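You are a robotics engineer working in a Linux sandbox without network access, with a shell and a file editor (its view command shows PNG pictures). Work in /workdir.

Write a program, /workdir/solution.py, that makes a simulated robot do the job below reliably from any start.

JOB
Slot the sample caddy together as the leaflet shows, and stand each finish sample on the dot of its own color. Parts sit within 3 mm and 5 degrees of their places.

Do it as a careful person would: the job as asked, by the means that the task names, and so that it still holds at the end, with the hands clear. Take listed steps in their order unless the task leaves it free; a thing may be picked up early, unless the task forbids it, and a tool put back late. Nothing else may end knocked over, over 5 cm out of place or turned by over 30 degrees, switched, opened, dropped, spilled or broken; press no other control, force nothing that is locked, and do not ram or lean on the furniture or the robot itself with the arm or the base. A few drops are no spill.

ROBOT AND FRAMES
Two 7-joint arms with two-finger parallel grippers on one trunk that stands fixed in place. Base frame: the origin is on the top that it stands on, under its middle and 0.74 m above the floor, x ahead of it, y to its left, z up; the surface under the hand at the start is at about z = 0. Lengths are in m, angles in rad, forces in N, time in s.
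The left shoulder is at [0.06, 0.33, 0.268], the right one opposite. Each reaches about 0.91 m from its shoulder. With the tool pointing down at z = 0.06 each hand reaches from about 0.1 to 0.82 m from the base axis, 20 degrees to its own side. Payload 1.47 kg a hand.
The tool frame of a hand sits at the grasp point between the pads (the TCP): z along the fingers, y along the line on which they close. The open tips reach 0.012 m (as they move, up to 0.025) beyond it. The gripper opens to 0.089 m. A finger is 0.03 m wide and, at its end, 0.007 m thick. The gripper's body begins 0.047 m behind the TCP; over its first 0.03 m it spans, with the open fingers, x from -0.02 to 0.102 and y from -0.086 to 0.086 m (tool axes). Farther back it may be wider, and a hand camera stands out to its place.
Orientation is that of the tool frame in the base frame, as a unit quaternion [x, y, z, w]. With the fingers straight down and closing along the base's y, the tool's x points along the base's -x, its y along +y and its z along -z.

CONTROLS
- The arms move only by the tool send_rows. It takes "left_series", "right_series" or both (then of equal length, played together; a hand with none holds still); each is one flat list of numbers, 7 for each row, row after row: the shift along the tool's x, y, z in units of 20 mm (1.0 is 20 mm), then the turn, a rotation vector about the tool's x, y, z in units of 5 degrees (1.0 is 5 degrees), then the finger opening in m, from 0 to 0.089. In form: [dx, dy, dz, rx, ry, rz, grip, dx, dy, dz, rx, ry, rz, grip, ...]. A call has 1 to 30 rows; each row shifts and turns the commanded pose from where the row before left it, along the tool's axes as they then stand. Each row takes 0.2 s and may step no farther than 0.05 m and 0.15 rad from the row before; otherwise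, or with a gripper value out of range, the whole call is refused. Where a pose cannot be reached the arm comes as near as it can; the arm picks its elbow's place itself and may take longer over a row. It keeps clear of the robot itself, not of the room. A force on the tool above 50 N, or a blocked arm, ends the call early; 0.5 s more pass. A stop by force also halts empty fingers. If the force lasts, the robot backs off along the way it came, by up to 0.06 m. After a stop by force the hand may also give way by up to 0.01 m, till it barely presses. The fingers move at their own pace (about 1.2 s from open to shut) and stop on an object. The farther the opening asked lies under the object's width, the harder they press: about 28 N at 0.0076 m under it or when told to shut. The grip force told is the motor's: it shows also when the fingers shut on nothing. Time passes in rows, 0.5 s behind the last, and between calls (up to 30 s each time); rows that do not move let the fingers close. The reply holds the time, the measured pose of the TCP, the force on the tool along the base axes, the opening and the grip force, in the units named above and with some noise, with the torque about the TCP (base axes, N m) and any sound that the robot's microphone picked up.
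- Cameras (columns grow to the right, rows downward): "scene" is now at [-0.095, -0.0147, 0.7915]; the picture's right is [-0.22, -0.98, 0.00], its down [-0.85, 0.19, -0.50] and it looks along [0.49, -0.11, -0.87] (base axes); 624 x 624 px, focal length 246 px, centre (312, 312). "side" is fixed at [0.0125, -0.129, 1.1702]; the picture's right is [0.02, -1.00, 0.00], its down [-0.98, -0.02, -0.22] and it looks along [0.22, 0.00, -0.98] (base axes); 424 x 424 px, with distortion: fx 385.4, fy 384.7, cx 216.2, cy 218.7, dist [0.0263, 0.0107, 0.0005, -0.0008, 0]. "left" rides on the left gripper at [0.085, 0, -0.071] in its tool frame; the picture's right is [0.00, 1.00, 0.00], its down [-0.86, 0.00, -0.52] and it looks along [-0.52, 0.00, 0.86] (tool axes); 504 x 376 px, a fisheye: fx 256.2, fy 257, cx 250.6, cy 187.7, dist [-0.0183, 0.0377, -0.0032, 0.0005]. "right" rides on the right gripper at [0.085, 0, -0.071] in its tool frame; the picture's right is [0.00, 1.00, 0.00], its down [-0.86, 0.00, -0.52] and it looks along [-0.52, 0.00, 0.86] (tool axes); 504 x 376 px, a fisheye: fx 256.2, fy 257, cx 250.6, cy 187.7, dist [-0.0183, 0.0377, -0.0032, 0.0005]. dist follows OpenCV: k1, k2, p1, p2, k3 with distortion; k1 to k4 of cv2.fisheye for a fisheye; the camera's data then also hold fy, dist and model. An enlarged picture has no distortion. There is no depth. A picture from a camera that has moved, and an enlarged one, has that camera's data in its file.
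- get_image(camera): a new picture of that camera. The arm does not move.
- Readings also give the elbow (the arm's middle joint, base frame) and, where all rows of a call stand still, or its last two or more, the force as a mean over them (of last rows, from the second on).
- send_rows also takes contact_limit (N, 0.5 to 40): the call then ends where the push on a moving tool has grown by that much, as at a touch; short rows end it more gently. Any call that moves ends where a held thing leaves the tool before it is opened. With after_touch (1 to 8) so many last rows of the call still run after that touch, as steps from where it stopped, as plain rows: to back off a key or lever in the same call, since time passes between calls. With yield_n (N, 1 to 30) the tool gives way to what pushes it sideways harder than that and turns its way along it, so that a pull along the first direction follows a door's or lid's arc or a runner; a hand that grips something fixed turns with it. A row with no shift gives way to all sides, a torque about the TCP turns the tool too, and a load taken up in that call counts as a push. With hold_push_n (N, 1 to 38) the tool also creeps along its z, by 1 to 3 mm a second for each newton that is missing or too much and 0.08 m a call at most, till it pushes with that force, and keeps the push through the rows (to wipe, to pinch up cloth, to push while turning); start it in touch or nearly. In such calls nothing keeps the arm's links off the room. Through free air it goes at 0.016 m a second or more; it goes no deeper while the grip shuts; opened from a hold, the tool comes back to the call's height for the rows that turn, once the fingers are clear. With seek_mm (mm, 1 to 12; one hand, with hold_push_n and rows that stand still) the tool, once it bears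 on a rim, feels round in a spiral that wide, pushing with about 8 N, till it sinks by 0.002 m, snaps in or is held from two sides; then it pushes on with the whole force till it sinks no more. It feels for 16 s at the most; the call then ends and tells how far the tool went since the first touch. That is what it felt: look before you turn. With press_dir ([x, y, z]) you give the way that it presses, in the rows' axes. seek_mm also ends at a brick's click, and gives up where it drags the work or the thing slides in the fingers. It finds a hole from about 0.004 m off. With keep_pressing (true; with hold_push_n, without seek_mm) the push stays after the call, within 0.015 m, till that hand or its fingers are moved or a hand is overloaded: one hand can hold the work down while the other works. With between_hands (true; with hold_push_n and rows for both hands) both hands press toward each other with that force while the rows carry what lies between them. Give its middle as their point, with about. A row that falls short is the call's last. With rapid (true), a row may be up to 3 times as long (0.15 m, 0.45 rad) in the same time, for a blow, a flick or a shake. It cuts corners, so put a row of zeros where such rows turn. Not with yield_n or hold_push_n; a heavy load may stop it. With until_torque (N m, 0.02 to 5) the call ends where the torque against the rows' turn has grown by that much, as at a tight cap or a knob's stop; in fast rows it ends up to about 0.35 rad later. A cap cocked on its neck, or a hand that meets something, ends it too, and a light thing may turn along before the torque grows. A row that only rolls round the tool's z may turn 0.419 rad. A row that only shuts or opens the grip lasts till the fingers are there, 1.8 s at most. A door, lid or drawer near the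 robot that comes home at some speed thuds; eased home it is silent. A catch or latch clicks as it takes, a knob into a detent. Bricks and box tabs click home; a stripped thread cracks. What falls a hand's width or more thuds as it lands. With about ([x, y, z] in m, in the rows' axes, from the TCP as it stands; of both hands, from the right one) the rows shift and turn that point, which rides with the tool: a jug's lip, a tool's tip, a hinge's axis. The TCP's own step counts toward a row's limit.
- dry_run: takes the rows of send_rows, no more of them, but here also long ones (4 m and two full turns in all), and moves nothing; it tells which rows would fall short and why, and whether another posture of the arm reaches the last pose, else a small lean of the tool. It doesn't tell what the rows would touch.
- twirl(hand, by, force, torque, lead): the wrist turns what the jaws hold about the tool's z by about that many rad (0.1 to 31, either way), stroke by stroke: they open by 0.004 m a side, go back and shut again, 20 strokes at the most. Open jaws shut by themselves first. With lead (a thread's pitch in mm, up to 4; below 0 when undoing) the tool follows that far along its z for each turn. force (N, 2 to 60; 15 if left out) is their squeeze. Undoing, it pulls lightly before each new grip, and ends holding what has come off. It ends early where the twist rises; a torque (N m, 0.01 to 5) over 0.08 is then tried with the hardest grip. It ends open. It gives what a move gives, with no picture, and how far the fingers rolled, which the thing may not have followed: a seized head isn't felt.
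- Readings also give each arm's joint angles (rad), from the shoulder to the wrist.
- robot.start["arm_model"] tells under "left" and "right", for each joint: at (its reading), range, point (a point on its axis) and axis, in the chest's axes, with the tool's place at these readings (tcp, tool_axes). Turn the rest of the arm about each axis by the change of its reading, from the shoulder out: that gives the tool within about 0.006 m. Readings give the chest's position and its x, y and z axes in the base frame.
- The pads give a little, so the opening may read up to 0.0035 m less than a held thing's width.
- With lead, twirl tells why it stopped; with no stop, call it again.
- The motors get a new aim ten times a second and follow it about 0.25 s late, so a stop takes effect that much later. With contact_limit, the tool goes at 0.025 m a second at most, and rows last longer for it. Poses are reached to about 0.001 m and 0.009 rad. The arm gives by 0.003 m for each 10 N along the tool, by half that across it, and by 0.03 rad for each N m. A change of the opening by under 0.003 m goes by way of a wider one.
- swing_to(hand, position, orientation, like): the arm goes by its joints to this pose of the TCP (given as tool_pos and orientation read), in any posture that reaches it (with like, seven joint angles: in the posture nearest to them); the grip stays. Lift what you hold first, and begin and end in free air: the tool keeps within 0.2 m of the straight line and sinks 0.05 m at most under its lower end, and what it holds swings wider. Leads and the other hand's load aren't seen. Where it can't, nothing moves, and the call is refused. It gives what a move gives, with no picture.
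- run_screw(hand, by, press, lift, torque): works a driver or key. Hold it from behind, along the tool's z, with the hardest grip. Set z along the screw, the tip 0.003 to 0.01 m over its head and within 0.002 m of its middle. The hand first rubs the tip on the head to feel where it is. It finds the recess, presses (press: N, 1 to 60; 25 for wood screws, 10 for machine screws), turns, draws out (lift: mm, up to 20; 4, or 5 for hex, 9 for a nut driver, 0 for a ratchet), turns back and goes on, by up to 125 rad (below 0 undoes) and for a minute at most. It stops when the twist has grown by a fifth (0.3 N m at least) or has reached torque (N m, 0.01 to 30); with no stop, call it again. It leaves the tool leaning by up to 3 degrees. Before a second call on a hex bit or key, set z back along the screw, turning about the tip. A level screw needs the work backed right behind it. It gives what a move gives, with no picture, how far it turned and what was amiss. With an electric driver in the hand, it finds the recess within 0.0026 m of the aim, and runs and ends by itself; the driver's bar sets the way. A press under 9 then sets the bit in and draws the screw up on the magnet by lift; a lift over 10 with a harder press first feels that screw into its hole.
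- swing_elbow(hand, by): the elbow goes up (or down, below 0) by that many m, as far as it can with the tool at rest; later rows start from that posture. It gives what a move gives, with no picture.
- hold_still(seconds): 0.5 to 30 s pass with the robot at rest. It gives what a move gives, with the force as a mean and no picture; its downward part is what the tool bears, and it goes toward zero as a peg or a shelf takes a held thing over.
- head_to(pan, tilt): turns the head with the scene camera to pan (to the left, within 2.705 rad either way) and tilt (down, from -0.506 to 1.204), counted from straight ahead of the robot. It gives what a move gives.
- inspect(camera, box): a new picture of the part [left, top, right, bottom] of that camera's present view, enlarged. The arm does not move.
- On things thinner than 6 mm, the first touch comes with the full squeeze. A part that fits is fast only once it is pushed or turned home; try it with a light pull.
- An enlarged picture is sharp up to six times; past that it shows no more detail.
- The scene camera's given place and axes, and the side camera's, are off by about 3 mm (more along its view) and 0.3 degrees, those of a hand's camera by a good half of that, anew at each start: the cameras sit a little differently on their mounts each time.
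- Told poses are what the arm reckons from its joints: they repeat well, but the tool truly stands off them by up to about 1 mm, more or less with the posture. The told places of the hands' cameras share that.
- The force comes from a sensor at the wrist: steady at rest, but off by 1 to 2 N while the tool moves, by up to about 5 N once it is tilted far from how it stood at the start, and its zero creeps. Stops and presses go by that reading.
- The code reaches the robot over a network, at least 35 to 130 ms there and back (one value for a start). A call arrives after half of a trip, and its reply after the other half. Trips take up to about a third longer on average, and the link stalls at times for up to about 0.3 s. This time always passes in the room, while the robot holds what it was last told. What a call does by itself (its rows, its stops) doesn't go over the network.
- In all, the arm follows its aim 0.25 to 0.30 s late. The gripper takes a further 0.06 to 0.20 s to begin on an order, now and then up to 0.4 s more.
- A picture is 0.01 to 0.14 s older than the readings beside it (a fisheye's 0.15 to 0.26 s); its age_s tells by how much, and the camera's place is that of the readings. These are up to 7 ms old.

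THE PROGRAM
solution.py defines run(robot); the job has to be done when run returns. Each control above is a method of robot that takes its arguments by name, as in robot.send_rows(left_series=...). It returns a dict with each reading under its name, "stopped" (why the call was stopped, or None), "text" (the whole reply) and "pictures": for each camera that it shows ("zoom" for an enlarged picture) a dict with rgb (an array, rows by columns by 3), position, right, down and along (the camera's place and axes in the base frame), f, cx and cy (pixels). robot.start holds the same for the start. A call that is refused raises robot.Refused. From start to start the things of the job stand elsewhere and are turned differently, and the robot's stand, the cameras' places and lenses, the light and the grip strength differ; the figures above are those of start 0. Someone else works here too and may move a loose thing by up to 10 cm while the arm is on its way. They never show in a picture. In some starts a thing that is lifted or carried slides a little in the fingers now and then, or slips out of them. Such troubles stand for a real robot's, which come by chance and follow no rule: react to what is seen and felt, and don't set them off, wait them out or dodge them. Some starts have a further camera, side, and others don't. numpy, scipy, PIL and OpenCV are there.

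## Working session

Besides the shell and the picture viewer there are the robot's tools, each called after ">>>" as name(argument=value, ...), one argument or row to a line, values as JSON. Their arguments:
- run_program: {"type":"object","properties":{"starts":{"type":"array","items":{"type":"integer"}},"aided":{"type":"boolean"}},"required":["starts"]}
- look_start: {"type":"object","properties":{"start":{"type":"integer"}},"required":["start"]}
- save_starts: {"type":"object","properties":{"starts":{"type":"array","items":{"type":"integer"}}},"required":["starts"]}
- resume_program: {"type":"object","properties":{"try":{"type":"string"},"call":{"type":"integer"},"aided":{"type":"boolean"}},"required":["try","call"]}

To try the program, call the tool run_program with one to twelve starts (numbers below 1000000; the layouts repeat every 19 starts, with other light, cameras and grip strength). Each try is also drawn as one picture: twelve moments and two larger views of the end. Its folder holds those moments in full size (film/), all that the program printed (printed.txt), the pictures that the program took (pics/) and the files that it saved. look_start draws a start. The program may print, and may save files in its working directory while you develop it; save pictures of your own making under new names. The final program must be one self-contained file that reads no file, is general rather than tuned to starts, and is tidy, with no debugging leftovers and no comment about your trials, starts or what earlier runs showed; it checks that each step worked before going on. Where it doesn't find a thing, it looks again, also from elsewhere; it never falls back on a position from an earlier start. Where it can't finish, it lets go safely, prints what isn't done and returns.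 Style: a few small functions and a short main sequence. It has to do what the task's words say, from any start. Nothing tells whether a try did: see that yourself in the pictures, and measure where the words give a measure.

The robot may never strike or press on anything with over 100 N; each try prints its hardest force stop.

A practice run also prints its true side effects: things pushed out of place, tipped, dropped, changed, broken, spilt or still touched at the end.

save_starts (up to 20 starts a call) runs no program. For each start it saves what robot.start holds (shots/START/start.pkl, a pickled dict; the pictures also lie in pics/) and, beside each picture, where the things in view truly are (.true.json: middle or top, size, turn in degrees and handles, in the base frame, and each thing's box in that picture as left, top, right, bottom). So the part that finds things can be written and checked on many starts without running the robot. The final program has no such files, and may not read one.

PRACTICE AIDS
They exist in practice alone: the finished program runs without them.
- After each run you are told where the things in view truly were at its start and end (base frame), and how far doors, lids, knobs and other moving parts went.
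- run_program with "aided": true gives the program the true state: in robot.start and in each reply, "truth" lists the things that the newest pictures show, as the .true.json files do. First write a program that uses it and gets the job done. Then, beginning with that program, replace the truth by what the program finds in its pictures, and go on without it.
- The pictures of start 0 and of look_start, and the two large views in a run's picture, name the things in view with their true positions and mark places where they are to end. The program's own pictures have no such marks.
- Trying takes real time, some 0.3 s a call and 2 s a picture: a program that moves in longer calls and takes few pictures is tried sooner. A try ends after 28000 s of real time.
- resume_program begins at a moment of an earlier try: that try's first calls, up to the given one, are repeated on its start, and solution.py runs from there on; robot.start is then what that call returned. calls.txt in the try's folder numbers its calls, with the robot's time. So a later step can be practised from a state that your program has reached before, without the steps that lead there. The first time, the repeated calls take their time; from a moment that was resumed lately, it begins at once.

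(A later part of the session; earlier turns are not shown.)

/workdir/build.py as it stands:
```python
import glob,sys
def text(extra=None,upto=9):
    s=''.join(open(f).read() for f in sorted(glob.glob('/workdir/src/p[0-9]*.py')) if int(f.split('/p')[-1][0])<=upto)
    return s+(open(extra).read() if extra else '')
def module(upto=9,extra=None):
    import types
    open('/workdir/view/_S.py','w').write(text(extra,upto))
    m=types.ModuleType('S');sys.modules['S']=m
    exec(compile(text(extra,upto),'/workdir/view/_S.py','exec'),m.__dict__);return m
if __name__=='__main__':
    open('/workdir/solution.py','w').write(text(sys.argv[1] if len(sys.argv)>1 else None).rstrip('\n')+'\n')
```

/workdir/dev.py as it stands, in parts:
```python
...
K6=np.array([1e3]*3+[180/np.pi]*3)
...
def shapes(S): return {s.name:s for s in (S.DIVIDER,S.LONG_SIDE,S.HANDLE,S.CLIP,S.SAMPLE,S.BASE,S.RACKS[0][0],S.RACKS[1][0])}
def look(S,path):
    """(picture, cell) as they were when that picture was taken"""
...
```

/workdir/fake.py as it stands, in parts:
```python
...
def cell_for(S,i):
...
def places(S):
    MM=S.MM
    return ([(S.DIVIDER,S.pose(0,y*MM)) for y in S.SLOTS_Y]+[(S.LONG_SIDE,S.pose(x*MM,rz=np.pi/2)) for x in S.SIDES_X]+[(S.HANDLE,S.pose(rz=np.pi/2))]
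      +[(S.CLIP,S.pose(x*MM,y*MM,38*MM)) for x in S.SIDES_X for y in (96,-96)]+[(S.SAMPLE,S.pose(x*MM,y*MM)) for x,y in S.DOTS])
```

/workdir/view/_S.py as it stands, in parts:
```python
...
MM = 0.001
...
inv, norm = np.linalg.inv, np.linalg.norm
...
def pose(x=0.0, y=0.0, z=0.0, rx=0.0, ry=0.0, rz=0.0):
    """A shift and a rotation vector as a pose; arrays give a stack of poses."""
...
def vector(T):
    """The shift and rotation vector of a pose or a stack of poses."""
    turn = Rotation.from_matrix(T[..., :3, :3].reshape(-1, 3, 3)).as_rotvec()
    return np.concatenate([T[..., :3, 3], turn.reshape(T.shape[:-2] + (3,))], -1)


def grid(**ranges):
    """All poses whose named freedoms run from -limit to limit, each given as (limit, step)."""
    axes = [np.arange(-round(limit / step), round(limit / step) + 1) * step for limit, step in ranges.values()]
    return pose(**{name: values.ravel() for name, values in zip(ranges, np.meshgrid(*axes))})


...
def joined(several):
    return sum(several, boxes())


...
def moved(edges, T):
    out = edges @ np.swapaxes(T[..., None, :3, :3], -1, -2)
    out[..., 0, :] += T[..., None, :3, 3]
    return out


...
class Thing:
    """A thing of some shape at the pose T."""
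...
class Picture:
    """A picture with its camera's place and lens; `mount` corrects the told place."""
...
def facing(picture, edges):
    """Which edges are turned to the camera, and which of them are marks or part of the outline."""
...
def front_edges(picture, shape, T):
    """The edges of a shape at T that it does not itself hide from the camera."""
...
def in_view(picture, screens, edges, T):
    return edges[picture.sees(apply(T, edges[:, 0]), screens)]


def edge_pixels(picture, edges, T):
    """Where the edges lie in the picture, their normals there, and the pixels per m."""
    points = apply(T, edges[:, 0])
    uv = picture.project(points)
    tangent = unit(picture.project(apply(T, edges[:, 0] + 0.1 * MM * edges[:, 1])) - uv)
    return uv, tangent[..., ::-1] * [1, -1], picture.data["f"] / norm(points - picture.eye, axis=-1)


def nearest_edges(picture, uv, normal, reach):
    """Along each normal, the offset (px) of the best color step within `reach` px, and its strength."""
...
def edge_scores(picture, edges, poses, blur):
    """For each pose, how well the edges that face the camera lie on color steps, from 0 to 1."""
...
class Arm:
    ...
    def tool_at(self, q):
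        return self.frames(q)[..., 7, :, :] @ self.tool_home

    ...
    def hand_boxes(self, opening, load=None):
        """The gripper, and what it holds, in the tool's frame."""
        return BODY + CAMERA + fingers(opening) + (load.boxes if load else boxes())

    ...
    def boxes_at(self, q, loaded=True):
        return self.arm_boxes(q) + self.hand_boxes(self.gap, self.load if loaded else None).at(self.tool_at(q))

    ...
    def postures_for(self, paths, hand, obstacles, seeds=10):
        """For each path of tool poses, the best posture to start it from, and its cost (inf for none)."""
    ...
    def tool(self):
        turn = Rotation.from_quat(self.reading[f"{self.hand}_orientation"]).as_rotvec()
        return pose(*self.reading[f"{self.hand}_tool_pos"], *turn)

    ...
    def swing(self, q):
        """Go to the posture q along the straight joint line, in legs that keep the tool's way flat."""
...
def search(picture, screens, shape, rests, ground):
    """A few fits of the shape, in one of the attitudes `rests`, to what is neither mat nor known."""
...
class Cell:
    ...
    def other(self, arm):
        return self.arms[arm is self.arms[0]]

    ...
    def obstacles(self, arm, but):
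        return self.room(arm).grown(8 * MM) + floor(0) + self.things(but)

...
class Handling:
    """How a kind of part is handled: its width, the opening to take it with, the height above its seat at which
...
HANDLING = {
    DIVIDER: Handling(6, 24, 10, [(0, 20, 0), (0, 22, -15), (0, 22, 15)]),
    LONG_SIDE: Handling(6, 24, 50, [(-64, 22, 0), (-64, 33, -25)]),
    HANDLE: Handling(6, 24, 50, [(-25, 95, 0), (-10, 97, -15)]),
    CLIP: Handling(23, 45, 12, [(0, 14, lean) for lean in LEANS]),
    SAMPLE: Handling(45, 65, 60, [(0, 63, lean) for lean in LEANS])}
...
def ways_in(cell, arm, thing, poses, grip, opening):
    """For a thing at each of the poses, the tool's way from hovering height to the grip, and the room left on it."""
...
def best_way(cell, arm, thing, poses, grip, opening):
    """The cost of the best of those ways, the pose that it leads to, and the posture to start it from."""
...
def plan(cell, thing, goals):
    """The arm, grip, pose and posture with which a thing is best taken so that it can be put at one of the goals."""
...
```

View /workdir/view/a.png

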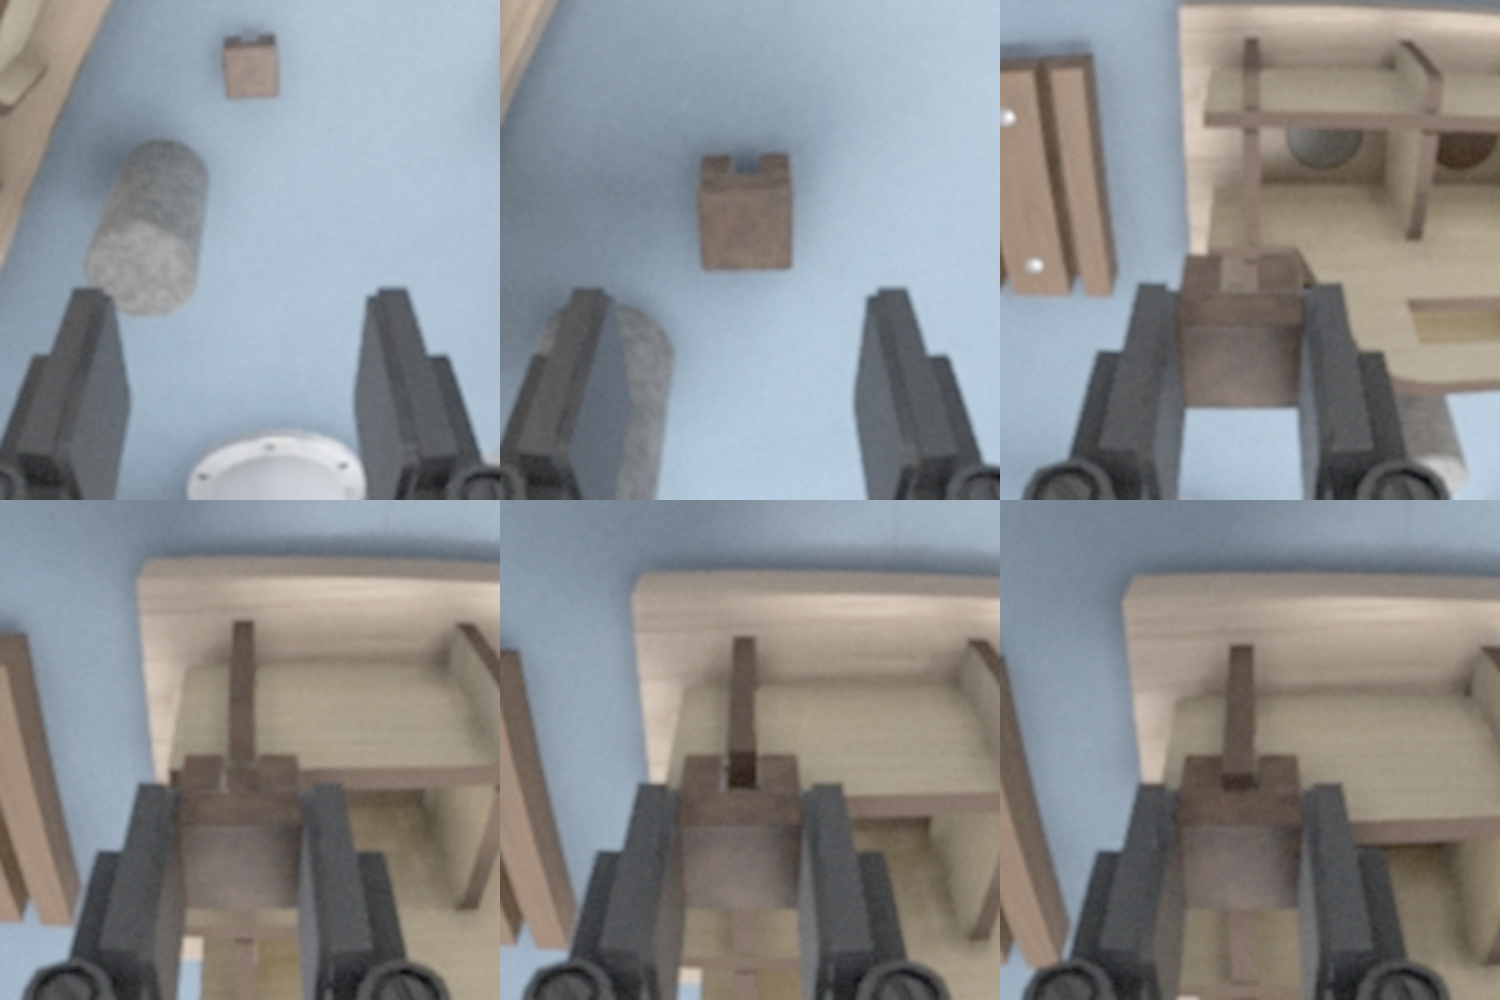

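```bash
cd /workdir && cat > t3.py <<'E'
import build,fake,sys
from dev import *
S=build.module();MM=S.MM
def show(c,t,goals,grips=None):
    how=S.HANDLING[t.shape]
    for g,grip in enumerate(how.grips if grips is None else grips):
        for arm in c.arms:
            out=[]
            for poses,op in ((t.T@t.shape.turns,how.opening),(goals,how.release)):
                paths,gaps=S.ways_in(c,arm,t,poses,grip,op)
                q,cost=arm.postures_for(paths,arm.hand_boxes(op),c.obstacles(arm,but=t),seeds=30)
                out.append(f'{(gaps*1e3).round(0)} {cost.round(0)}')
            print(g,arm.hand,*out,sep=' | ')
c=fake.cell_for(S,0);P=fake.places(S)
for k in range(5):
    sh,T=P[k];t=[t for t in c.loose if t.shape is sh][0];c.loose.remove(t);c.caddy.append(S.Thing(sh,c.caddy[0].T@T))
t=[t for t in c.loose if t.shape is S.LONG_SIDE][0]
show(c,t,c.caddy[0].T@P[5][1]@t.shape.turns,S.Handling(6,24,50,[(-64,22,0),(-64,33,-25),(-64,30,-15),(-70,30,-20),(-80,30,-10),(-90,25,0),(-90,25,-10)]).grips)
c=fake.cell_for(S,7)
for k in range(7):
    sh,T=P[k];t=[t for t in c.loose if t.shape is sh][0];c.loose.remove(t);c.caddy.append(S.Thing(sh,c.caddy[0].T@T))
t=[t for t in c.loose if t.shape is S.CLIP][3];print(t.T[:3,3])
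show(c,t,c.caddy[0].T@P[10][1]@t.shape.turns)
E
python3 t3.py
```

```text
0 | left | [-10. -10.] [inf inf] | [13. 13.] [2. 2.]
0 | right | [-10. -10.] [4. 2.] | [13. 13.] [3. 2.]
1 | left | [-14.  -5.] [inf inf] | [4. 4.] [2. 3.]
1 | right | [ 6. -5.] [inf  2.] | [4. 4.] [4. 2.]
2 | left | [-2. -2.] [inf inf] | [7. 7.] [2. 2.]
2 | right | [-2. -2.] [inf  2.] | [7. 7.] [4. 2.]
3 | left | [-13.   4.] [inf inf] | [-1. -1.] [2. 3.]
3 | right | [7. 4.] [inf  2.] | [-1. -1.] [4. 2.]
4 | left | [-8.  8.] [inf inf] | [-6. -6.] [2. 2.]
4 | right | [8. 8.] [inf  2.] | [-6. -6.] [3. 2.]
5 | left | [2. 2.] [inf inf] | [-12. -12.] [2. 2.]
5 | right | [2. 2.] [inf  2.] | [-12. -12.] [3. 2.]
6 | left | [-17.   9.] [inf inf] | [-17. -17.] [2. 2.]
6 | right | [9. 9.] [inf  2.] | [-17. -17.] [4. 2.]
[0.06 0.07 0.  ]
0 | left | [-16. -27.  -4. -27.] [4. 4. 4. 4.] | [2. 2. 2. 2.] [2. 2. 2. 2.]
0 | right | [-16. -27.  -4. -27.] [5. 3. 3. 3.] | [2. 2. 2. 2.] [2. 2. 2. 2.]
1 | left | [ -4. -41. -22. -15.] [inf inf  4.  3.] | [1. 1. 1. 1.] [2. 2. 2. 2.]
1 | right | [ -4. -41. -22. -15.] [ 5. inf  3.  2.] | [1. 1. 1. 1.] [2. 3. 2. 2.]
2 | left | [-22. -15.  -8. -41.] [ 3.  3. inf inf] | [1. 1. 1. 1.] [2. 2. 2. 2.]
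2 | right | [-22. -15.  -8. -41.] [ 4.  2.  5. inf] | [1. 1. 1. 1.] [2. 2. 2. 2.]
3 | left | [ -2. -46. -45. -10.] [inf inf  4.  3.] | [-14.  -8.   1.   1.] [3. 3. 2. 2.]
3 | right | [-27. -46. -45. -10.] [inf inf  7.  2.] | [-14.  -8.   1.   1.] [2. 3. 2. 2.]
4 | left | [-45. -10. -11. -46.] [ 4.  3. inf inf] | [  1.   1. -14.  -8.] [3. 2. 2. 2.]
4 | right | [-45. -10. -40. -46.] [inf  2. inf inf] | [  1.   1. -14.  -8.] [2. 3. 2. 2.]
5 | left | [-11. -45. -49.   0.] [inf inf inf  3.] | [-23.  -9.  -0.  -0.] [3. 3. 3. 2.]
5 | right | [-72. -45. -49.   0.] [inf inf inf  2.] | [-23.  -9.  -0.  -0.] [2. 3. 3. 3.]
6 | left | [-49.  -1. -11. -45.] [inf  3. inf inf] | [ -0.  -0. -23. -13.] [3. 2. 2. 3.]
6 | right | [-49.  -1. -71. -45.] [inf  3. inf inf] | [ -0.  -0. -23. -13.] [2. 3. 2. 2.]
```

```bash
cd /workdir && cat > t_held.py <<'E'
import build,sys,re
from dev import *
S=build.module();MM=S.MM
def cases(run):
    L=open(run+'/log.txt').read().split('\n');N=shapes(S);out=[];held=False
    for l in L:
        m=re.search(r'plan (.*?) at .* arm (\w+) grip \[(.*?)\]',l)
        if m: shape=N[m[1]];hand=m[2];grip=S.pose(*(np.array(m[3].split(),float)/K6))@S.DOWN;n=0
        m=re.search(r'#(\d+) line_up part',l)
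        if m:
            n+=1
            if n<=2: out.append((f'{run}/look_{int(m[1]):04d}.pkl',shape,hand,grip))
    return out
def cross(p,shape,T,tool):
    e=S.in_view(p,p.screens,S.front_edges(p,shape,T),T);m=S.moved(e,T)
    out=S.facing(p,m)[1];k=abs(m[:,1]@tool[:3,1])>0.7
    uv,n,s=S.edge_pixels(p,e[k],T);miss,st=S.nearest_edges(p,uv,n,1.5*MM*s)
    return uv,miss,st,out[k]
if __name__=='__main__':
  for run in sys.argv[1:]:
    for f,shape,hand,grip in cases(run):
        p,c=look(S,f);tool=c.d['tools'][hand];T=tool@S.inv(grip)
        uv,miss,st,out=cross(p,shape,T,tool);o=np.argsort(uv[:,1])
        rows=np.split(o,np.flatnonzero(np.diff(uv[o,1])>1.0)+1)
        print(f[5:8],f[-8:-4],shape.name[:6],' '.join(f"{'O' if out[r].mean()>.5 else 'c'}{len(r)}@{uv[r,1].mean():.0f}:{np.median(miss[r]):.1f}/{np.median(st[r]):.2f}" for r in rows))
E
python3 t_held.py runs/012_start12 runs/014_start12 runs/014_start3
```

```text
014 0048 short  O3@80:0.9/0.64 c3@102:1.2/0.08 c4@113:-0.9/0.03 c3@144:-0.2/0.01 O4@149:1.5/0.19 c4@170:1.0/0.05 c3@181:-0.1/0.04 O4@276:0.2/0.11 c3@285:1.4/0.05 c4@293:-0.6/0.28 O4@336:0.7/0.40 c4@339:1.0/0.21 c3@344:-0.1/0.19 O4@350:0.5/0.07
014 0051 short  O1@80:0.9/0.44 c1@102:2.9/0.02 c2@143:1.1/0.05 O3@148:1.4/0.09 c1@169:1.9/0.08 c2@181:1.3/0.03 O2@276:0.8/0.16 c1@293:0.5/0.24 O2@335:1.3/0.32 c2@344:0.8/0.14
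014 0080 short  c2@113:-1.4/0.02 c2@144:2.4/0.05 O2@149:0.7/0.24 c2@285:1.4/0.07 c3@293:-0.1/0.28 O3@336:0.7/0.35 c2@339:0.9/0.24 O2@349:0.6/0.08
014 0083 short  c1@144:2.4/0.10 O1@277:0.1/0.09 c1@339:-0.9/0.21
014 0112 short  O1@149:-0.1/0.22 c1@171:0.4/0.04 c1@182:1.6/0.02 O1@349:0.8/0.08
014 0115 short  c3@103:-0.7/0.04 c2@114:-2.7/0.04 c3@145:0.8/0.03 O1@149:0.9/0.11 c2@182:-1.7/0.03 O1@276:1.3/0.04 c4@285:-0.0/0.06 c2@293:0.1/0.13 O3@336:1.7/0.42 c3@338:-1.2/0.44 c2@344:0.9/0.12 O2@349:1.2/0.45
014 0145 short  c3@100:-0.1/0.04 c3@132:1.2/0.05 O2@138:0.2/0.31 c1@172:-1.3/0.02 O2@272:0.5/0.09 c2@282:0.7/0.05 c3@290:-1.6/0.14 O2@335:0.0/0.32 c4@338:0.3/0.18
014 0148 short  c3@91:1.2/0.03 c1@102:-2.7/0.04 c1@134:3.7/0.24 O2@140:-1.7/0.22 O1@336:-0.6/0.39 c1@339:-0.7/0.10 c1@344:-1.2/0.11 O1@350:-0.7/0.50
014 0168 long s O4@123:-0.7/0.58 c3@171:-0.6/0.04
014 0171 long s O2@123:0.0/0.40 c1@169:3.0/0.03
014 0193 long s O1@119:2.4/0.49
014 0196 long s O3@119:2.6/0.45 c1@225:2.0/0.07 O1@310:-1319256.6/0.00
014 0047 short  c1@137:-0.2/0.09 c1@177:3.5/0.02
014 0050 short  c1@137:-0.1/0.08 O1@142:-1.6/0.06 O1@278:0.2/0.11 c2@287:2.2/0.05 c1@342:0.1/0.09 O1@353:-0.8/0.28
014 0070 short  O3@74:-0.6/0.46 c2@92:-0.3/0.03 c2@103:-0.0/0.02 c4@136:1.0/0.06 O4@142:-0.1/0.10 c3@165:0.0/0.09 c3@177:1.0/0.02 O4@278:0.5/0.08 c4@287:0.9/0.07 c4@295:-0.8/0.18 O4@339:0.7/0.25 c2@342:1.3/0.18 c4@347:-0.2/0.13 O2@353:0.7/0.15
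014 0073 short  O2@74:-0.4/0.29 c1@91:-0.2/0.02 c3@103:-1.4/0.02 c1@136:1.6/0.08 O2@141:0.3/0.09 c3@164:0.6/0.07 O2@277:1.5/0.11 O2@339:0.8/0.19 c1@342:1.1/0.13 c3@347:0.0/0.08 O1@352:0.3/0.41
014 0093 short  c2@92:-1.0/0.02 c1@104:-0.1/0.03 c1@136:3.4/0.04 O1@339:-0.4/0.18 c1@342:0.0/0.12 c1@347:-1.2/0.16
014 0096 short  c2@137:0.9/0.09 O2@142:-1.9/0.12 c1@177:-1.3/0.01 O1@278:-0.8/0.11 c1@288:-0.7/0.05 c1@342:-0.4/0.09 O2@353:-1.1/0.24
014 0116 short  c1@91:0.9/0.03 c1@102:-3.0/0.02 c2@135:1.1/0.06 O2@141:0.1/0.08 c2@164:2.0/0.08 c2@176:-1.8/0.02 O3@278:1.3/0.07 c2@287:1.5/0.07 c1@295:-0.2/0.19 O3@339:0.6/0.22 c2@342:1.2/0.17 O3@353:0.8/0.14
014 0119 short  O4@74:0.4/0.41 c4@92:0.2/0.03 c3@104:-0.9/0.03 c4@136:2.9/0.07 O4@142:1.2/0.12 c4@165:1.2/0.12 c4@177:-1.6/0.04 O4@278:1.2/0.06 c4@287:1.2/0.05 c4@295:-0.2/0.19 O4@339:0.9/0.22 c4@342:1.2/0.17 c4@347:-0.1/0.10 O3@352:0.5/0.25
014 0139 long s O4@125:-2.5/0.52 c1@175:2.5/0.12
014 0142 long s O2@125:-2.7/0.33 c1@175:-2.4/0.04Traceback (most recent call last):
  File "/workdir/t_held.py", line 23, in <module>
    uv,miss,st,out=cross(p,shape,T,tool);o=np.argsort(uv[:,1])
                   ~~~~~^^^^^^^^^^^^^^^^
  File "/workdir/t_held.py", line 17, in cross
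    uv,n,s=S.edge_pixels(p,e[k],T);miss,st=S.nearest_edges(p,uv,n,1.5*MM*s)
                                           ~~~~~~~~~~~~~~~^^^^^^^^^^^^^^^^^
  File "/workdir/view/_S.py", line 355, in nearest_edges
    half = int(np.ceil(reach.max())) + 2
                       ~~~~~~~~~^^
    return umr_maximum(a, axis, None, out, keepdims, initial, where)
ValueError: zero-size array to reduction operation maximum which has no identity
```

```bash
cd /workdir && sed -i 's/(crosses \& (along > leave)).sum(1) % 2 == 1/(crosses \& (along < enter)).sum(1) % 2 == 1/' src/p1_geometry.py && grep -n "along < enter" src/p1_geometry.py && cat > t3.py <<'E'
from t_held import *
slides=[S.pose(),S.pose(z=-.004),S.pose(z=-.008),S.pose(z=-.014),S.pose(x=.004),S.pose(x=-.004),S.pose(x=.008),S.pose(ry=.05),S.pose(ry=-.05),S.pose(ry=.15),S.pose(ry=-.15)]
for run in ['runs/013_start12','runs/014_start12','runs/014_start3']:
    for f,shape,hand,grip in cases(run):
        p,c=look(S,f);tool=c.d['tools'][hand];r=[]
        for sl in slides:
            g=S.pose(*grip[:3,3]);T=tool@S.inv(grip)@g@S.inv(sl)@S.inv(g)
            try:
                uv,miss,st,out=cross(p,shape,T,tool);r.append(np.mean(st[out]>0.04))
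            except ValueError: r.append(-1)
        print(f[5:8],f[-8:-4],shape.name[:6],out.sum(),np.round(r,1))
E
python3 t3.py
```

```text
171:        return (enter < leave)[:, 0] & (through | ((crosses & (along < enter)).sum(1) % 2 == 1))
013 0054 short  20 [0.9 1.  0.9 0.9 0.3 0.7 0.4 0.8 0.6 0.2 0.6]
013 0057 short  20 [1.  0.9 0.9 1.  0.2 0.6 0.6 1.  0.8 0.3 0.5]
013 0086 short  20 [1.  0.8 0.8 0.6 0.2 0.6 0.5 0.5 0.6 0.4 0.5]
013 0089 short  20 [1.  1.  0.9 0.7 0.4 0.5 0.4 0.8 0.8 0.2 0.6]
013 0118 short  20 [1.  0.8 0.9 0.6 0.6 0.6 0.2 0.6 0.6 0.5 0.4]
013 0121 short  20 [1.  0.9 0.9 0.6 0.6 0.4 0.2 0.6 0.6 0.5 0.6]
013 0154 short  20 [1.  0.9 0.9 0.7 0.4 0.8 0.8 0.8 0.8 0.6 0.6]
013 0157 short  20 [1.  0.9 0.9 0.6 0.8 0.6 0.6 0.6 0.8 0.5 0.8]
013 0177 long s 4 [1.  1.  0.5 1.  0.2 0.8 1.  1.  1.  1.  0.2]
013 0180 long s 4 [1.  1.  0.2 0.5 0.8 0.8 0.2 1.  1.  0.8 0.8]
014 0048 short  20 [1.  0.9 0.9 0.9 0.3 0.6 0.4 0.8 0.8 0.4 0.6]
014 0051 short  20 [1.  0.6 0.9 0.9 0.4 0.6 0.4 0.8 0.8 0.4 0.6]
014 0080 short  20 [1.  0.7 0.9 0.8 0.1 0.6 0.4 0.7 0.7 0.2 0.5]
014 0083 short  20 [1.  1.  0.8 0.8 0.5 0.6 0.3 0.8 0.5 0.4 0.6]
014 0112 short  20 [1.  1.  0.8 0.8 0.3 0.6 0.4 0.6 0.6 0.5 0.6]
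014 0115 short  20 [1.  0.8 0.8 0.6 0.4 0.5 0.6 0.4 0.8 0.5 0.5]
014 0145 short  20 [1.  1.  1.  0.9 0.4 0.7 0.6 0.8 0.6 0.4 0.6]
014 0148 short  20 [1.  0.9 0.9 0.6 0.8 0.5 0.6 0.8 0.8 0.8 0.8]
014 0168 long s 4 [1.  1.  0.5 0.8 0.  0.5 1.  0.2 1.  0.5 0. ]
014 0171 long s 4 [1.  1.  0.5 0.8 1.  0.2 0.2 1.  1.  0.2 1. ]
014 0193 long s 8 [0.6 0.6 0.1 0.5 0.5 0.2 0.1 1.  0.6 0.4 0.4]
014 0196 long s 8 [0.6 0.2 0.6 0.6 0.5 0.5 0.4 1.  0.  0.5 0. ]
014 0047 short  20 [0.9 0.7 0.6 0.7 0.4 0.4 0.4 0.6 0.7 0.8 0.6]
014 0050 short  20 [1.  0.6 0.6 0.8 0.5 0.4 0.4 0.6 0.8 0.8 0.6]
014 0070 short  20 [0.9 0.6 0.8 0.5 0.2 0.6 0.4 0.6 0.5 0.4 0.4]
014 0073 short  20 [1.  0.8 0.9 0.4 0.2 0.6 0.4 0.6 0.5 0.1 0.6]
014 0093 short  20 [1.  0.7 0.6 0.5 0.4 0.6 0.4 0.6 0.6 0.7 0.5]
014 0096 short  20 [1.  0.6 0.8 0.4 0.5 0.5 0.5 0.6 0.6 0.9 0.6]
014 0116 short  20 [1.  1.  0.9 0.8 0.2 0.6 0.4 0.6 0.6 0.2 0.6]
014 0119 short  20 [1.  0.8 0.8 0.8 0.4 0.6 0.5 0.6 0.6 0.4 0.6]
014 0139 long s 8 [1.  0.2 0.2 0.  0.  0.2 1.  0.2 1.  0.  0.5]
014 0142 long s 8 [1.  0.2 0.2 0.  1.  0.  0.8 0.2 1.  0.  1. ]
014 0163 long s 8 [1.  0.  0.2 0.  0.8 0.6 0.9 0.6 0.5 0.1 0.4]
014 0166 long s 8 [1.  0.1 0.  0.1 0.5 0.6 0.9 0.6 0.6 0.1 0. ]
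014 0186 handle 8 [0.  0.5 0.5 1.  0.5 1.  0.  1.  0.5 0.6 0.1]
014 0189 handle 8 [0.  0.5 0.5 0.  0.6 0.5 0.  0.5 0.5 0.2 0. ]
014 0209 corner 46 [1.  0.3 0.1 0.5 0.2 0.2 0.2 0.9 0.8 0.1 0.2]
014 0212 corner 46 [0.9 0.5 0.6 0.6 0.1 0.6 0.1 0.8 0.7 0.6 0.1]
```

```bash
cd /workdir && cat > t3.py <<'E'
from t_held import *
slides=[S.pose(),S.pose(z=-.004),S.pose(z=-.008),S.pose(z=-.014),S.pose(x=.004),S.pose(x=-.004),S.pose(x=.008),S.pose(ry=.05),S.pose(ry=-.05),S.pose(ry=.15),S.pose(ry=-.15)]
G=S.grid(x=(0.010,0.001),z=(0.02,0.002),ry=(8*S.DEG,2*S.DEG))
v=S.vector(G);near=(abs(v[:,0])<.0011)&(abs(v[:,2])<.0001)&(abs(v[:,4])<.001)
def ratio(p,shape,T,tool):
    e=S.in_view(p,p.screens,S.front_edges(p,shape,T),T);m=S.moved(e,T)
    e=e[S.facing(p,m)[1]&(abs(m[:,1]@tool[:3,1])>0.7)]
    sc=S.edge_scores(p,e,tool@G@S.inv(tool)@T,0.6*MM)*(1+len(e))/max(1,len(e))
    return sc[near].max(),sc.max()
for run in ['runs/013_start12','runs/014_start12','runs/014_start3']:
    for f,shape,hand,grip in cases(run):
        p,c=look(S,f);tool=c.d['tools'][hand];r=[]
        for sl in slides:
            g=S.pose(*grip[:3,3]);T=tool@S.inv(grip)@g@S.inv(sl)@S.inv(g)
            r.append(ratio(p,shape,T,tool))
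        r=np.array(r)
        print(f[5:8],f[-8:-4],shape.name[:6],r[0],np.round(r[:,0]/r[:,1],2))
E
python3 t3.py
```

```text
013 0054 short  [0.81 0.81] [1.   0.79 0.7  0.7  0.3  0.55 0.5  0.71 0.68 0.23 0.46]
013 0057 short  [0.89 0.89] [1.   0.82 0.9  0.73 0.37 0.55 0.61 0.71 0.69 0.3  0.43]
013 0086 short  [0.89 0.89] [1.   0.65 0.62 0.7  0.26 0.52 0.49 0.69 0.67 0.25 0.5 ]
013 0089 short  [0.91 0.91] [1.   0.73 0.74 0.76 0.42 0.46 0.4  0.76 0.71 0.38 0.58]
013 0118 short  [0.72 0.76] [0.94 0.85 0.84 0.94 0.61 0.58 0.27 0.7  0.61 0.31 0.5 ]
013 0121 short  [0.86 0.89] [0.97 0.83 0.89 0.76 0.59 0.39 0.34 0.48 0.7  0.5  0.56]
013 0154 short  [0.76 0.77] [0.99 0.69 0.72 0.82 0.32 0.66 0.47 0.69 0.57 0.43 0.5 ]
013 0157 short  [0.81 0.81] [1.   0.59 0.9  0.73 0.56 0.49 0.51 0.59 0.53 0.6  0.62]
013 0177 long s [1. 1.] [1.   1.   0.81 0.37 0.19 0.34 0.99 1.   0.99 0.29 0.28]
013 0180 long s [1. 1.] [1.   1.   0.27 0.36 0.52 0.36 0.33 1.   0.98 0.36 0.58]
014 0048 short  [0.81 0.83] [0.97 0.79 0.75 0.72 0.33 0.52 0.47 0.79 0.76 0.3  0.55]
014 0051 short  [0.89 0.89] [1.   0.54 0.83 0.63 0.33 0.62 0.57 0.59 0.63 0.4  0.42]
014 0080 short  [0.84 0.84] [1.   0.62 0.75 0.75 0.22 0.55 0.43 0.66 0.6  0.24 0.46]
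014 0083 short  [0.77 0.83] [0.93 0.83 0.87 0.78 0.57 0.52 0.38 0.7  0.55 0.48 0.51]
014 0112 short  [0.82 0.84] [0.98 0.83 0.64 0.77 0.29 0.58 0.47 0.68 0.68 0.3  0.44]
014 0115 short  [0.82 0.83] [0.99 0.71 0.67 0.74 0.44 0.63 0.51 0.62 0.66 0.36 0.48]
014 0145 short  [0.8 0.8] [1.   0.78 0.78 0.73 0.3  0.61 0.51 0.72 0.68 0.45 0.55]
014 0148 short  [0.83 0.83] [1.   0.77 0.93 0.8  0.58 0.49 0.47 0.67 0.58 0.71 0.56]
014 0168 long s [1. 1.] [1.   1.   0.29 0.35 0.18 0.2  0.92 1.   1.   0.27 0.28]
014 0171 long s [1. 1.] [1.   1.   0.35 0.36 0.5  0.27 0.33 0.99 0.98 0.31 0.53]
014 0193 long s [0.66 1.  ] [0.66 0.96 0.28 0.57 0.5  0.61 0.33 0.86 0.61 0.87 0.38]
014 0196 long s [0.91 0.99] [0.91 0.82 0.56 0.74 0.73 0.82 0.57 0.94 0.42 0.97 0.45]
014 0047 short  [0.84 0.84] [1.   0.6  0.69 0.91 0.53 0.45 0.41 0.56 0.59 0.7  0.62]
014 0050 short  [0.84 0.84] [1.   0.52 0.63 1.   0.55 0.41 0.47 0.5  0.6  0.77 0.59]
014 0070 short  [0.8 0.8] [1.   0.67 0.88 0.68 0.23 0.55 0.47 0.62 0.6  0.41 0.54]
014 0073 short  [0.85 0.85] [1.   0.62 0.82 0.63 0.4  0.54 0.43 0.61 0.65 0.5  0.55]
014 0093 short  [0.8 0.8] [1.   0.69 0.93 0.64 0.4  0.53 0.46 0.64 0.54 0.49 0.53]
014 0096 short  [0.88 0.88] [1.   0.55 0.84 0.49 0.5  0.43 0.44 0.56 0.54 0.75 0.56]
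014 0116 short  [0.81 0.81] [0.99 0.72 0.91 0.66 0.27 0.55 0.48 0.63 0.58 0.32 0.44]
014 0119 short  [0.81 0.81] [1.   0.66 0.83 0.67 0.39 0.54 0.48 0.59 0.61 0.47 0.55]
014 0139 long s [1. 1.] [1.   0.63 0.28 0.23 0.36 0.26 0.98 0.27 1.   0.22 0.71]
014 0142 long s [1. 1.] [1.   0.26 0.24 0.17 0.5  0.13 0.5  0.21 1.   0.16 0.73]
014 0163 long s [0.97 0.97] [1.   0.26 0.18 0.08 0.8  0.64 0.78 0.56 0.61 0.1  0.39]
014 0166 long s [0.99 0.99] [1.   0.33 0.08 0.11 0.6  0.59 0.88 0.55 0.67 0.1  0.26]
014 0186 handle [0.37 0.97] [0.38 0.74 0.96 0.98 0.41 0.46 0.14 0.52 0.53 0.39 0.23]
014 0189 handle [0.21 0.99] [0.21 0.52 0.5  0.48 0.56 0.64 0.25 0.59 0.53 0.12 0.08]
014 0209 corner [0.83 0.84] [0.98 0.39 0.17 0.41 0.38 0.22 0.27 0.91 0.96 0.16 0.27]
014 0212 corner [0.62 0.71] [0.87 0.74 0.5  0.41 0.25 0.53 0.26 0.75 0.86 0.52 0.24]
```

```bash
cd /workdir && cat > t3.py <<'E'
import build,time,fake,sys
from dev import *
S=build.module();MM=S.MM
for i in map(int,sys.argv[1:]):
    c=fake.cell_for(S,i);line=f'{i}: '
    P=S.Picture(c.robot.start['pictures']['scene'])
    for a in c.arms: a.swing(np.r_[S.REST,0]);a.reading[f'{a.hand}_finger_gap']=0.006
    c.out=[]
    order=['grey','brown','black','white','yellow','red']
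    for k,(shape,T) in enumerate(fake.places(S)):
        ts=[t for t in c.loose if t.shape is shape and (shape is not S.SAMPLE or t.color==order[k-11])]
        goals=c.caddy[0].T@T@shape.turns
        if ts:
            t=ts[0];how=S.HANDLING[shape]
            try:
                arm,grip,t.T,q=S.plan(c,t,goals);arm.reading[f'{arm.hand}_finger_gap']=how.width
                c2,goal,q=S.best_way(c,arm,t,goals,grip,how.release)
                at=arm.tool_at(q)@S.inv(grip);e=S.front_edges(P,shape,at)
                scr=S.joined([arm.boxes_at(q),c.other(arm).boxes_at(np.r_[S.REST,0]),S.POST])
                line+=f' {shape.name.split()[-1][0]}{arm.hand[0].upper()}{100*len(S.in_view(P,scr,e,at))/len(e):.0f}'
            except S.Failed as e: line+=' X'
            c.loose.remove(t)
        c.caddy.append(S.Thing(shape,goals[0]))
    print(line,P.eye,flush=True)
E
(python3 t3.py 0 1 2 3 4 5 6 7 8 9 > view/a.txt &  python3 t3.py 10 11 12 13 14 15 16 17 18 > view/b.txt; wait); cat view/a.txt view/b.txt; grep -l inspect runs/*/calls.txt
```

```text
0:  dL47 dL50 dR51 dL51 sR89 X pR91 cL63 cR59 cL51 cR40 sL71 sL82 sR93 sR75 sR72 [-0.1  -0.01  0.79]
1:  dL48 dR46 dR29 dR49 sR90 sR76 pR91 cL25 cR47 cL52 cR48 sR71 sL82 sR79 sR74 sR71 [-0.1  -0.02  0.79]
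2:  dL47 dL47 dL52 dL55 sR86 sL79 pL89 cL52 cL60 cL69 cR53 sL88 sL76 sR71 sL69 sR67 [-0.1   0.02  0.79]
3:  dL51 dL50 dL47 dL51 sR84 sR84 pL90 cR49 cL16 cL53 cL6 sR86 sR80 sL71 sL69 sR73 [-0.1   0.02  0.79]
4:  dL51 dL50 dL47 dL51 sR84 sL75 pR91 cL63 cL63 cL46 cR5 sL86 sR80 sL71 sL69 sL73 [-0.1   0.02  0.79]
5:  dL51 dR51 dR50 dL47 sL89 sR80 pR89 cL31 cL24 cR31 cL4 sL80 sL85 sR71 sR73 sR91 [-0.1  -0.    0.79]
6:  dL51 dL48 dL51 dL54 sR84 sL83 pL90 cL51 cR61 cR52 cL65 sL90 sR79 sL74 sL73 sR77 [-0.1   0.02  0.79]
7:  dL51 dL50 dL47 dL52 sR84 sR84 pL90 cR41 cL63 cL53 X sR82 sL80 sL72 sL70 sR72 [-0.1   0.01  0.78]
8:  dL47 dL47 dL52 dL55 sL87 sL79 pL89 cL57 cL60 cL53 cL18 sL85 sL76 sL72 sL71 sR54 [-0.1   0.02  0.79]
9:  dL51 dL48 dL51 dL54 sR84 sL83 pR90 cL50 cL31 cR52 cL60 sL88 sL79 sR75 sL74 sL79 [-0.1   0.02  0.79]
10:  dR51 dR51 dR28 dL43 sL89 sR78 pL91 cL59 cR42 cL35 cL5 sL80 sL86 sR35 sR77 sL92 [-0.1   0.01  0.79]
11:  dL51 dL48 dL51 dL54 sL89 sL83 pR90 cL56 cL61 cL51 cR65 sL88 sL79 sR74 sR73 sL77 [-0.1   0.02  0.79]
12:  dR49 dR52 dR51 dL47 sL89 sR79 pL91 cL65 cR17 cL57 cL5 sR79 sL86 sR73 sL79 sR87 [-0.1   0.    0.78]
13:  dL49 dL50 dR22 dR50 sL89 sR77 pR89 cL45 cL60 cL9 sR73 sR87 sL81 sR78 sR78 sR72 [-0.09 -0.01  0.79]
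14:  dL47 dL49 dR50 dR51 sR89 sR76 pR91 cR63 cL40 cR0 sR69 sL79 sL46 sR90 sR71 sL69 [-0.11 -0.02  0.78]
15:  dR51 dR51 dR50 dL47 sR88 sR79 pL91 cL59 cL17 cL62 cR31 sR79 sL86 sR71 sL73 sR91 [-0.1   0.    0.79]
16:  dL51 dL48 dL52 dL54 sR84 sL84 pR90 cL56 cL20 cL52 cL12 sL56 sL79 sR75 sL75 sR79 [-0.1   0.01  0.79]
17:  dR51 dL50 dL42 dL47 sR86 sR82 pL90 cL47 cL100 cL54 cL0 sL83 sR81 sR69 sL72 sR77 [-0.1   0.    0.79]
18:  dL50 dL50 dL47 dL51 sL89 sR84 pR91 cL49 cL24 cR51 cL5 sL86 sL53 sR72 sL69 sR71 [-0.1   0.01  0.79]
runs/002_start12/calls.txt
runs/003_start12/calls.txt
runs/005_start12/calls.txt
runs/008_start5/calls.txt
runs/009_start5/calls.txt
```

```bash
cd /workdir && grep -h inspect runs/*/calls.txt | head -8; ls runs/009_start5/pics | grep zoom | head; f=$(ls runs/003_start12/pics/*zoom*.json | head -1); cat $f; echo; python3 -c "
from PIL import Image;import glob
for f in glob.glob('runs/00[239]*/pics/*zoom*.png')[:12]: print(f,Image.open(f).size)"; cat shots/12/pics/000_scene.json; grep -h -A18 "calibrate right" runs/014_start*/log.txt | head -0; grep -h "^[0-9]* #[0-9]* finish sample" runs/014_start*/log.txt
```

```text
5 6.8 s inspect
6 7.2 s inspect
7 7.5 s inspect
8 7.9 s inspect
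11 12.8 s inspect
12 13.1 s inspect
13 13.3 s inspect
14 13.6 s inspect
004_zoom.json
004_zoom.png
005_zoom.json
005_zoom.png
006_zoom.json
006_zoom.png
007_zoom.json
007_zoom.png
008_zoom.json
008_zoom.png
{"position": [0.3416, 0.0005, 0.2803], "right": [-0.0021, 1.0, 0.003], "down": [0.5009, -0.0016, 0.8655], "along": [0.8655, 0.0033, -0.5008], "f": 1135.3, "cx": 864.4, "cy": 415.6, "age_s": 0.202}
runs/003_start12/pics/021_zoom.png (504, 504)
runs/003_start12/pics/004_zoom.png (504, 504)
runs/003_start12/pics/008_zoom.png (504, 504)
runs/003_start12/pics/005_zoom.png (504, 504)
runs/003_start12/pics/022_zoom.png (504, 504)
runs/003_start12/pics/007_zoom.png (504, 504)
runs/003_start12/pics/009_zoom.png (504, 504)
runs/003_start12/pics/006_zoom.png (504, 504)
runs/003_start12/pics/010_zoom.png (504, 504)
runs/003_start12/pics/003_zoom.png (504, 504)
runs/003_start12/pics/017_zoom.png (504, 504)
runs/003_start12/pics/026_zoom.png (504, 504)
{"position": [-0.1034, 0.0027, 0.7828], "right": [0.0465, -0.9989, 0.0], "down": [-0.9271, -0.0432, -0.3723], "along": [0.3719, 0.0173, -0.9281], "f": 246.9, "cx": 312.0, "cy": 312.0, "age_s": 0.025}20 #35 finish sample [495.42 -51.84   0.02] [-0.08 -0.75 -0.96]
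20 #35 finish sample [163.55 304.15   0.06] [-0.09 -0.24 -0.36]
20 #35 finish sample [ 305.6  -391.22    0.01] [0.57 0.38 0.2 ]
20 #35 finish sample [466.27 373.69   0.02] [ 0.4   0.   -0.71]
20 #35 finish sample [339.01 398.96   0.01] [-0.48 -0.64 -0.77]
20 #35 finish sample [553.22 249.06   0.03] [-0.25 -0.62 -0.88]
19 #32 finish sample [211.21 130.95  -0.1 ] [ 0.13 -0.03 -0.18]
19 #32 finish sample [500.47 131.42  -0.15] [-0.44 -0.79 -1.03]
19 #32 finish sample [ 512.36 -199.26    0.01] [ 0.05 -0.46 -0.59]
19 #32 finish sample [339.38 506.92  -0.04] [ 0.44  0.06 -0.64]
19 #32 finish sample [172.62 513.45  -0.  ] [-0.57 -0.7  -0.78]
19 #32 finish sample [ 273.64 -271.5    -0.01] [0.57 0.4  0.22]
```

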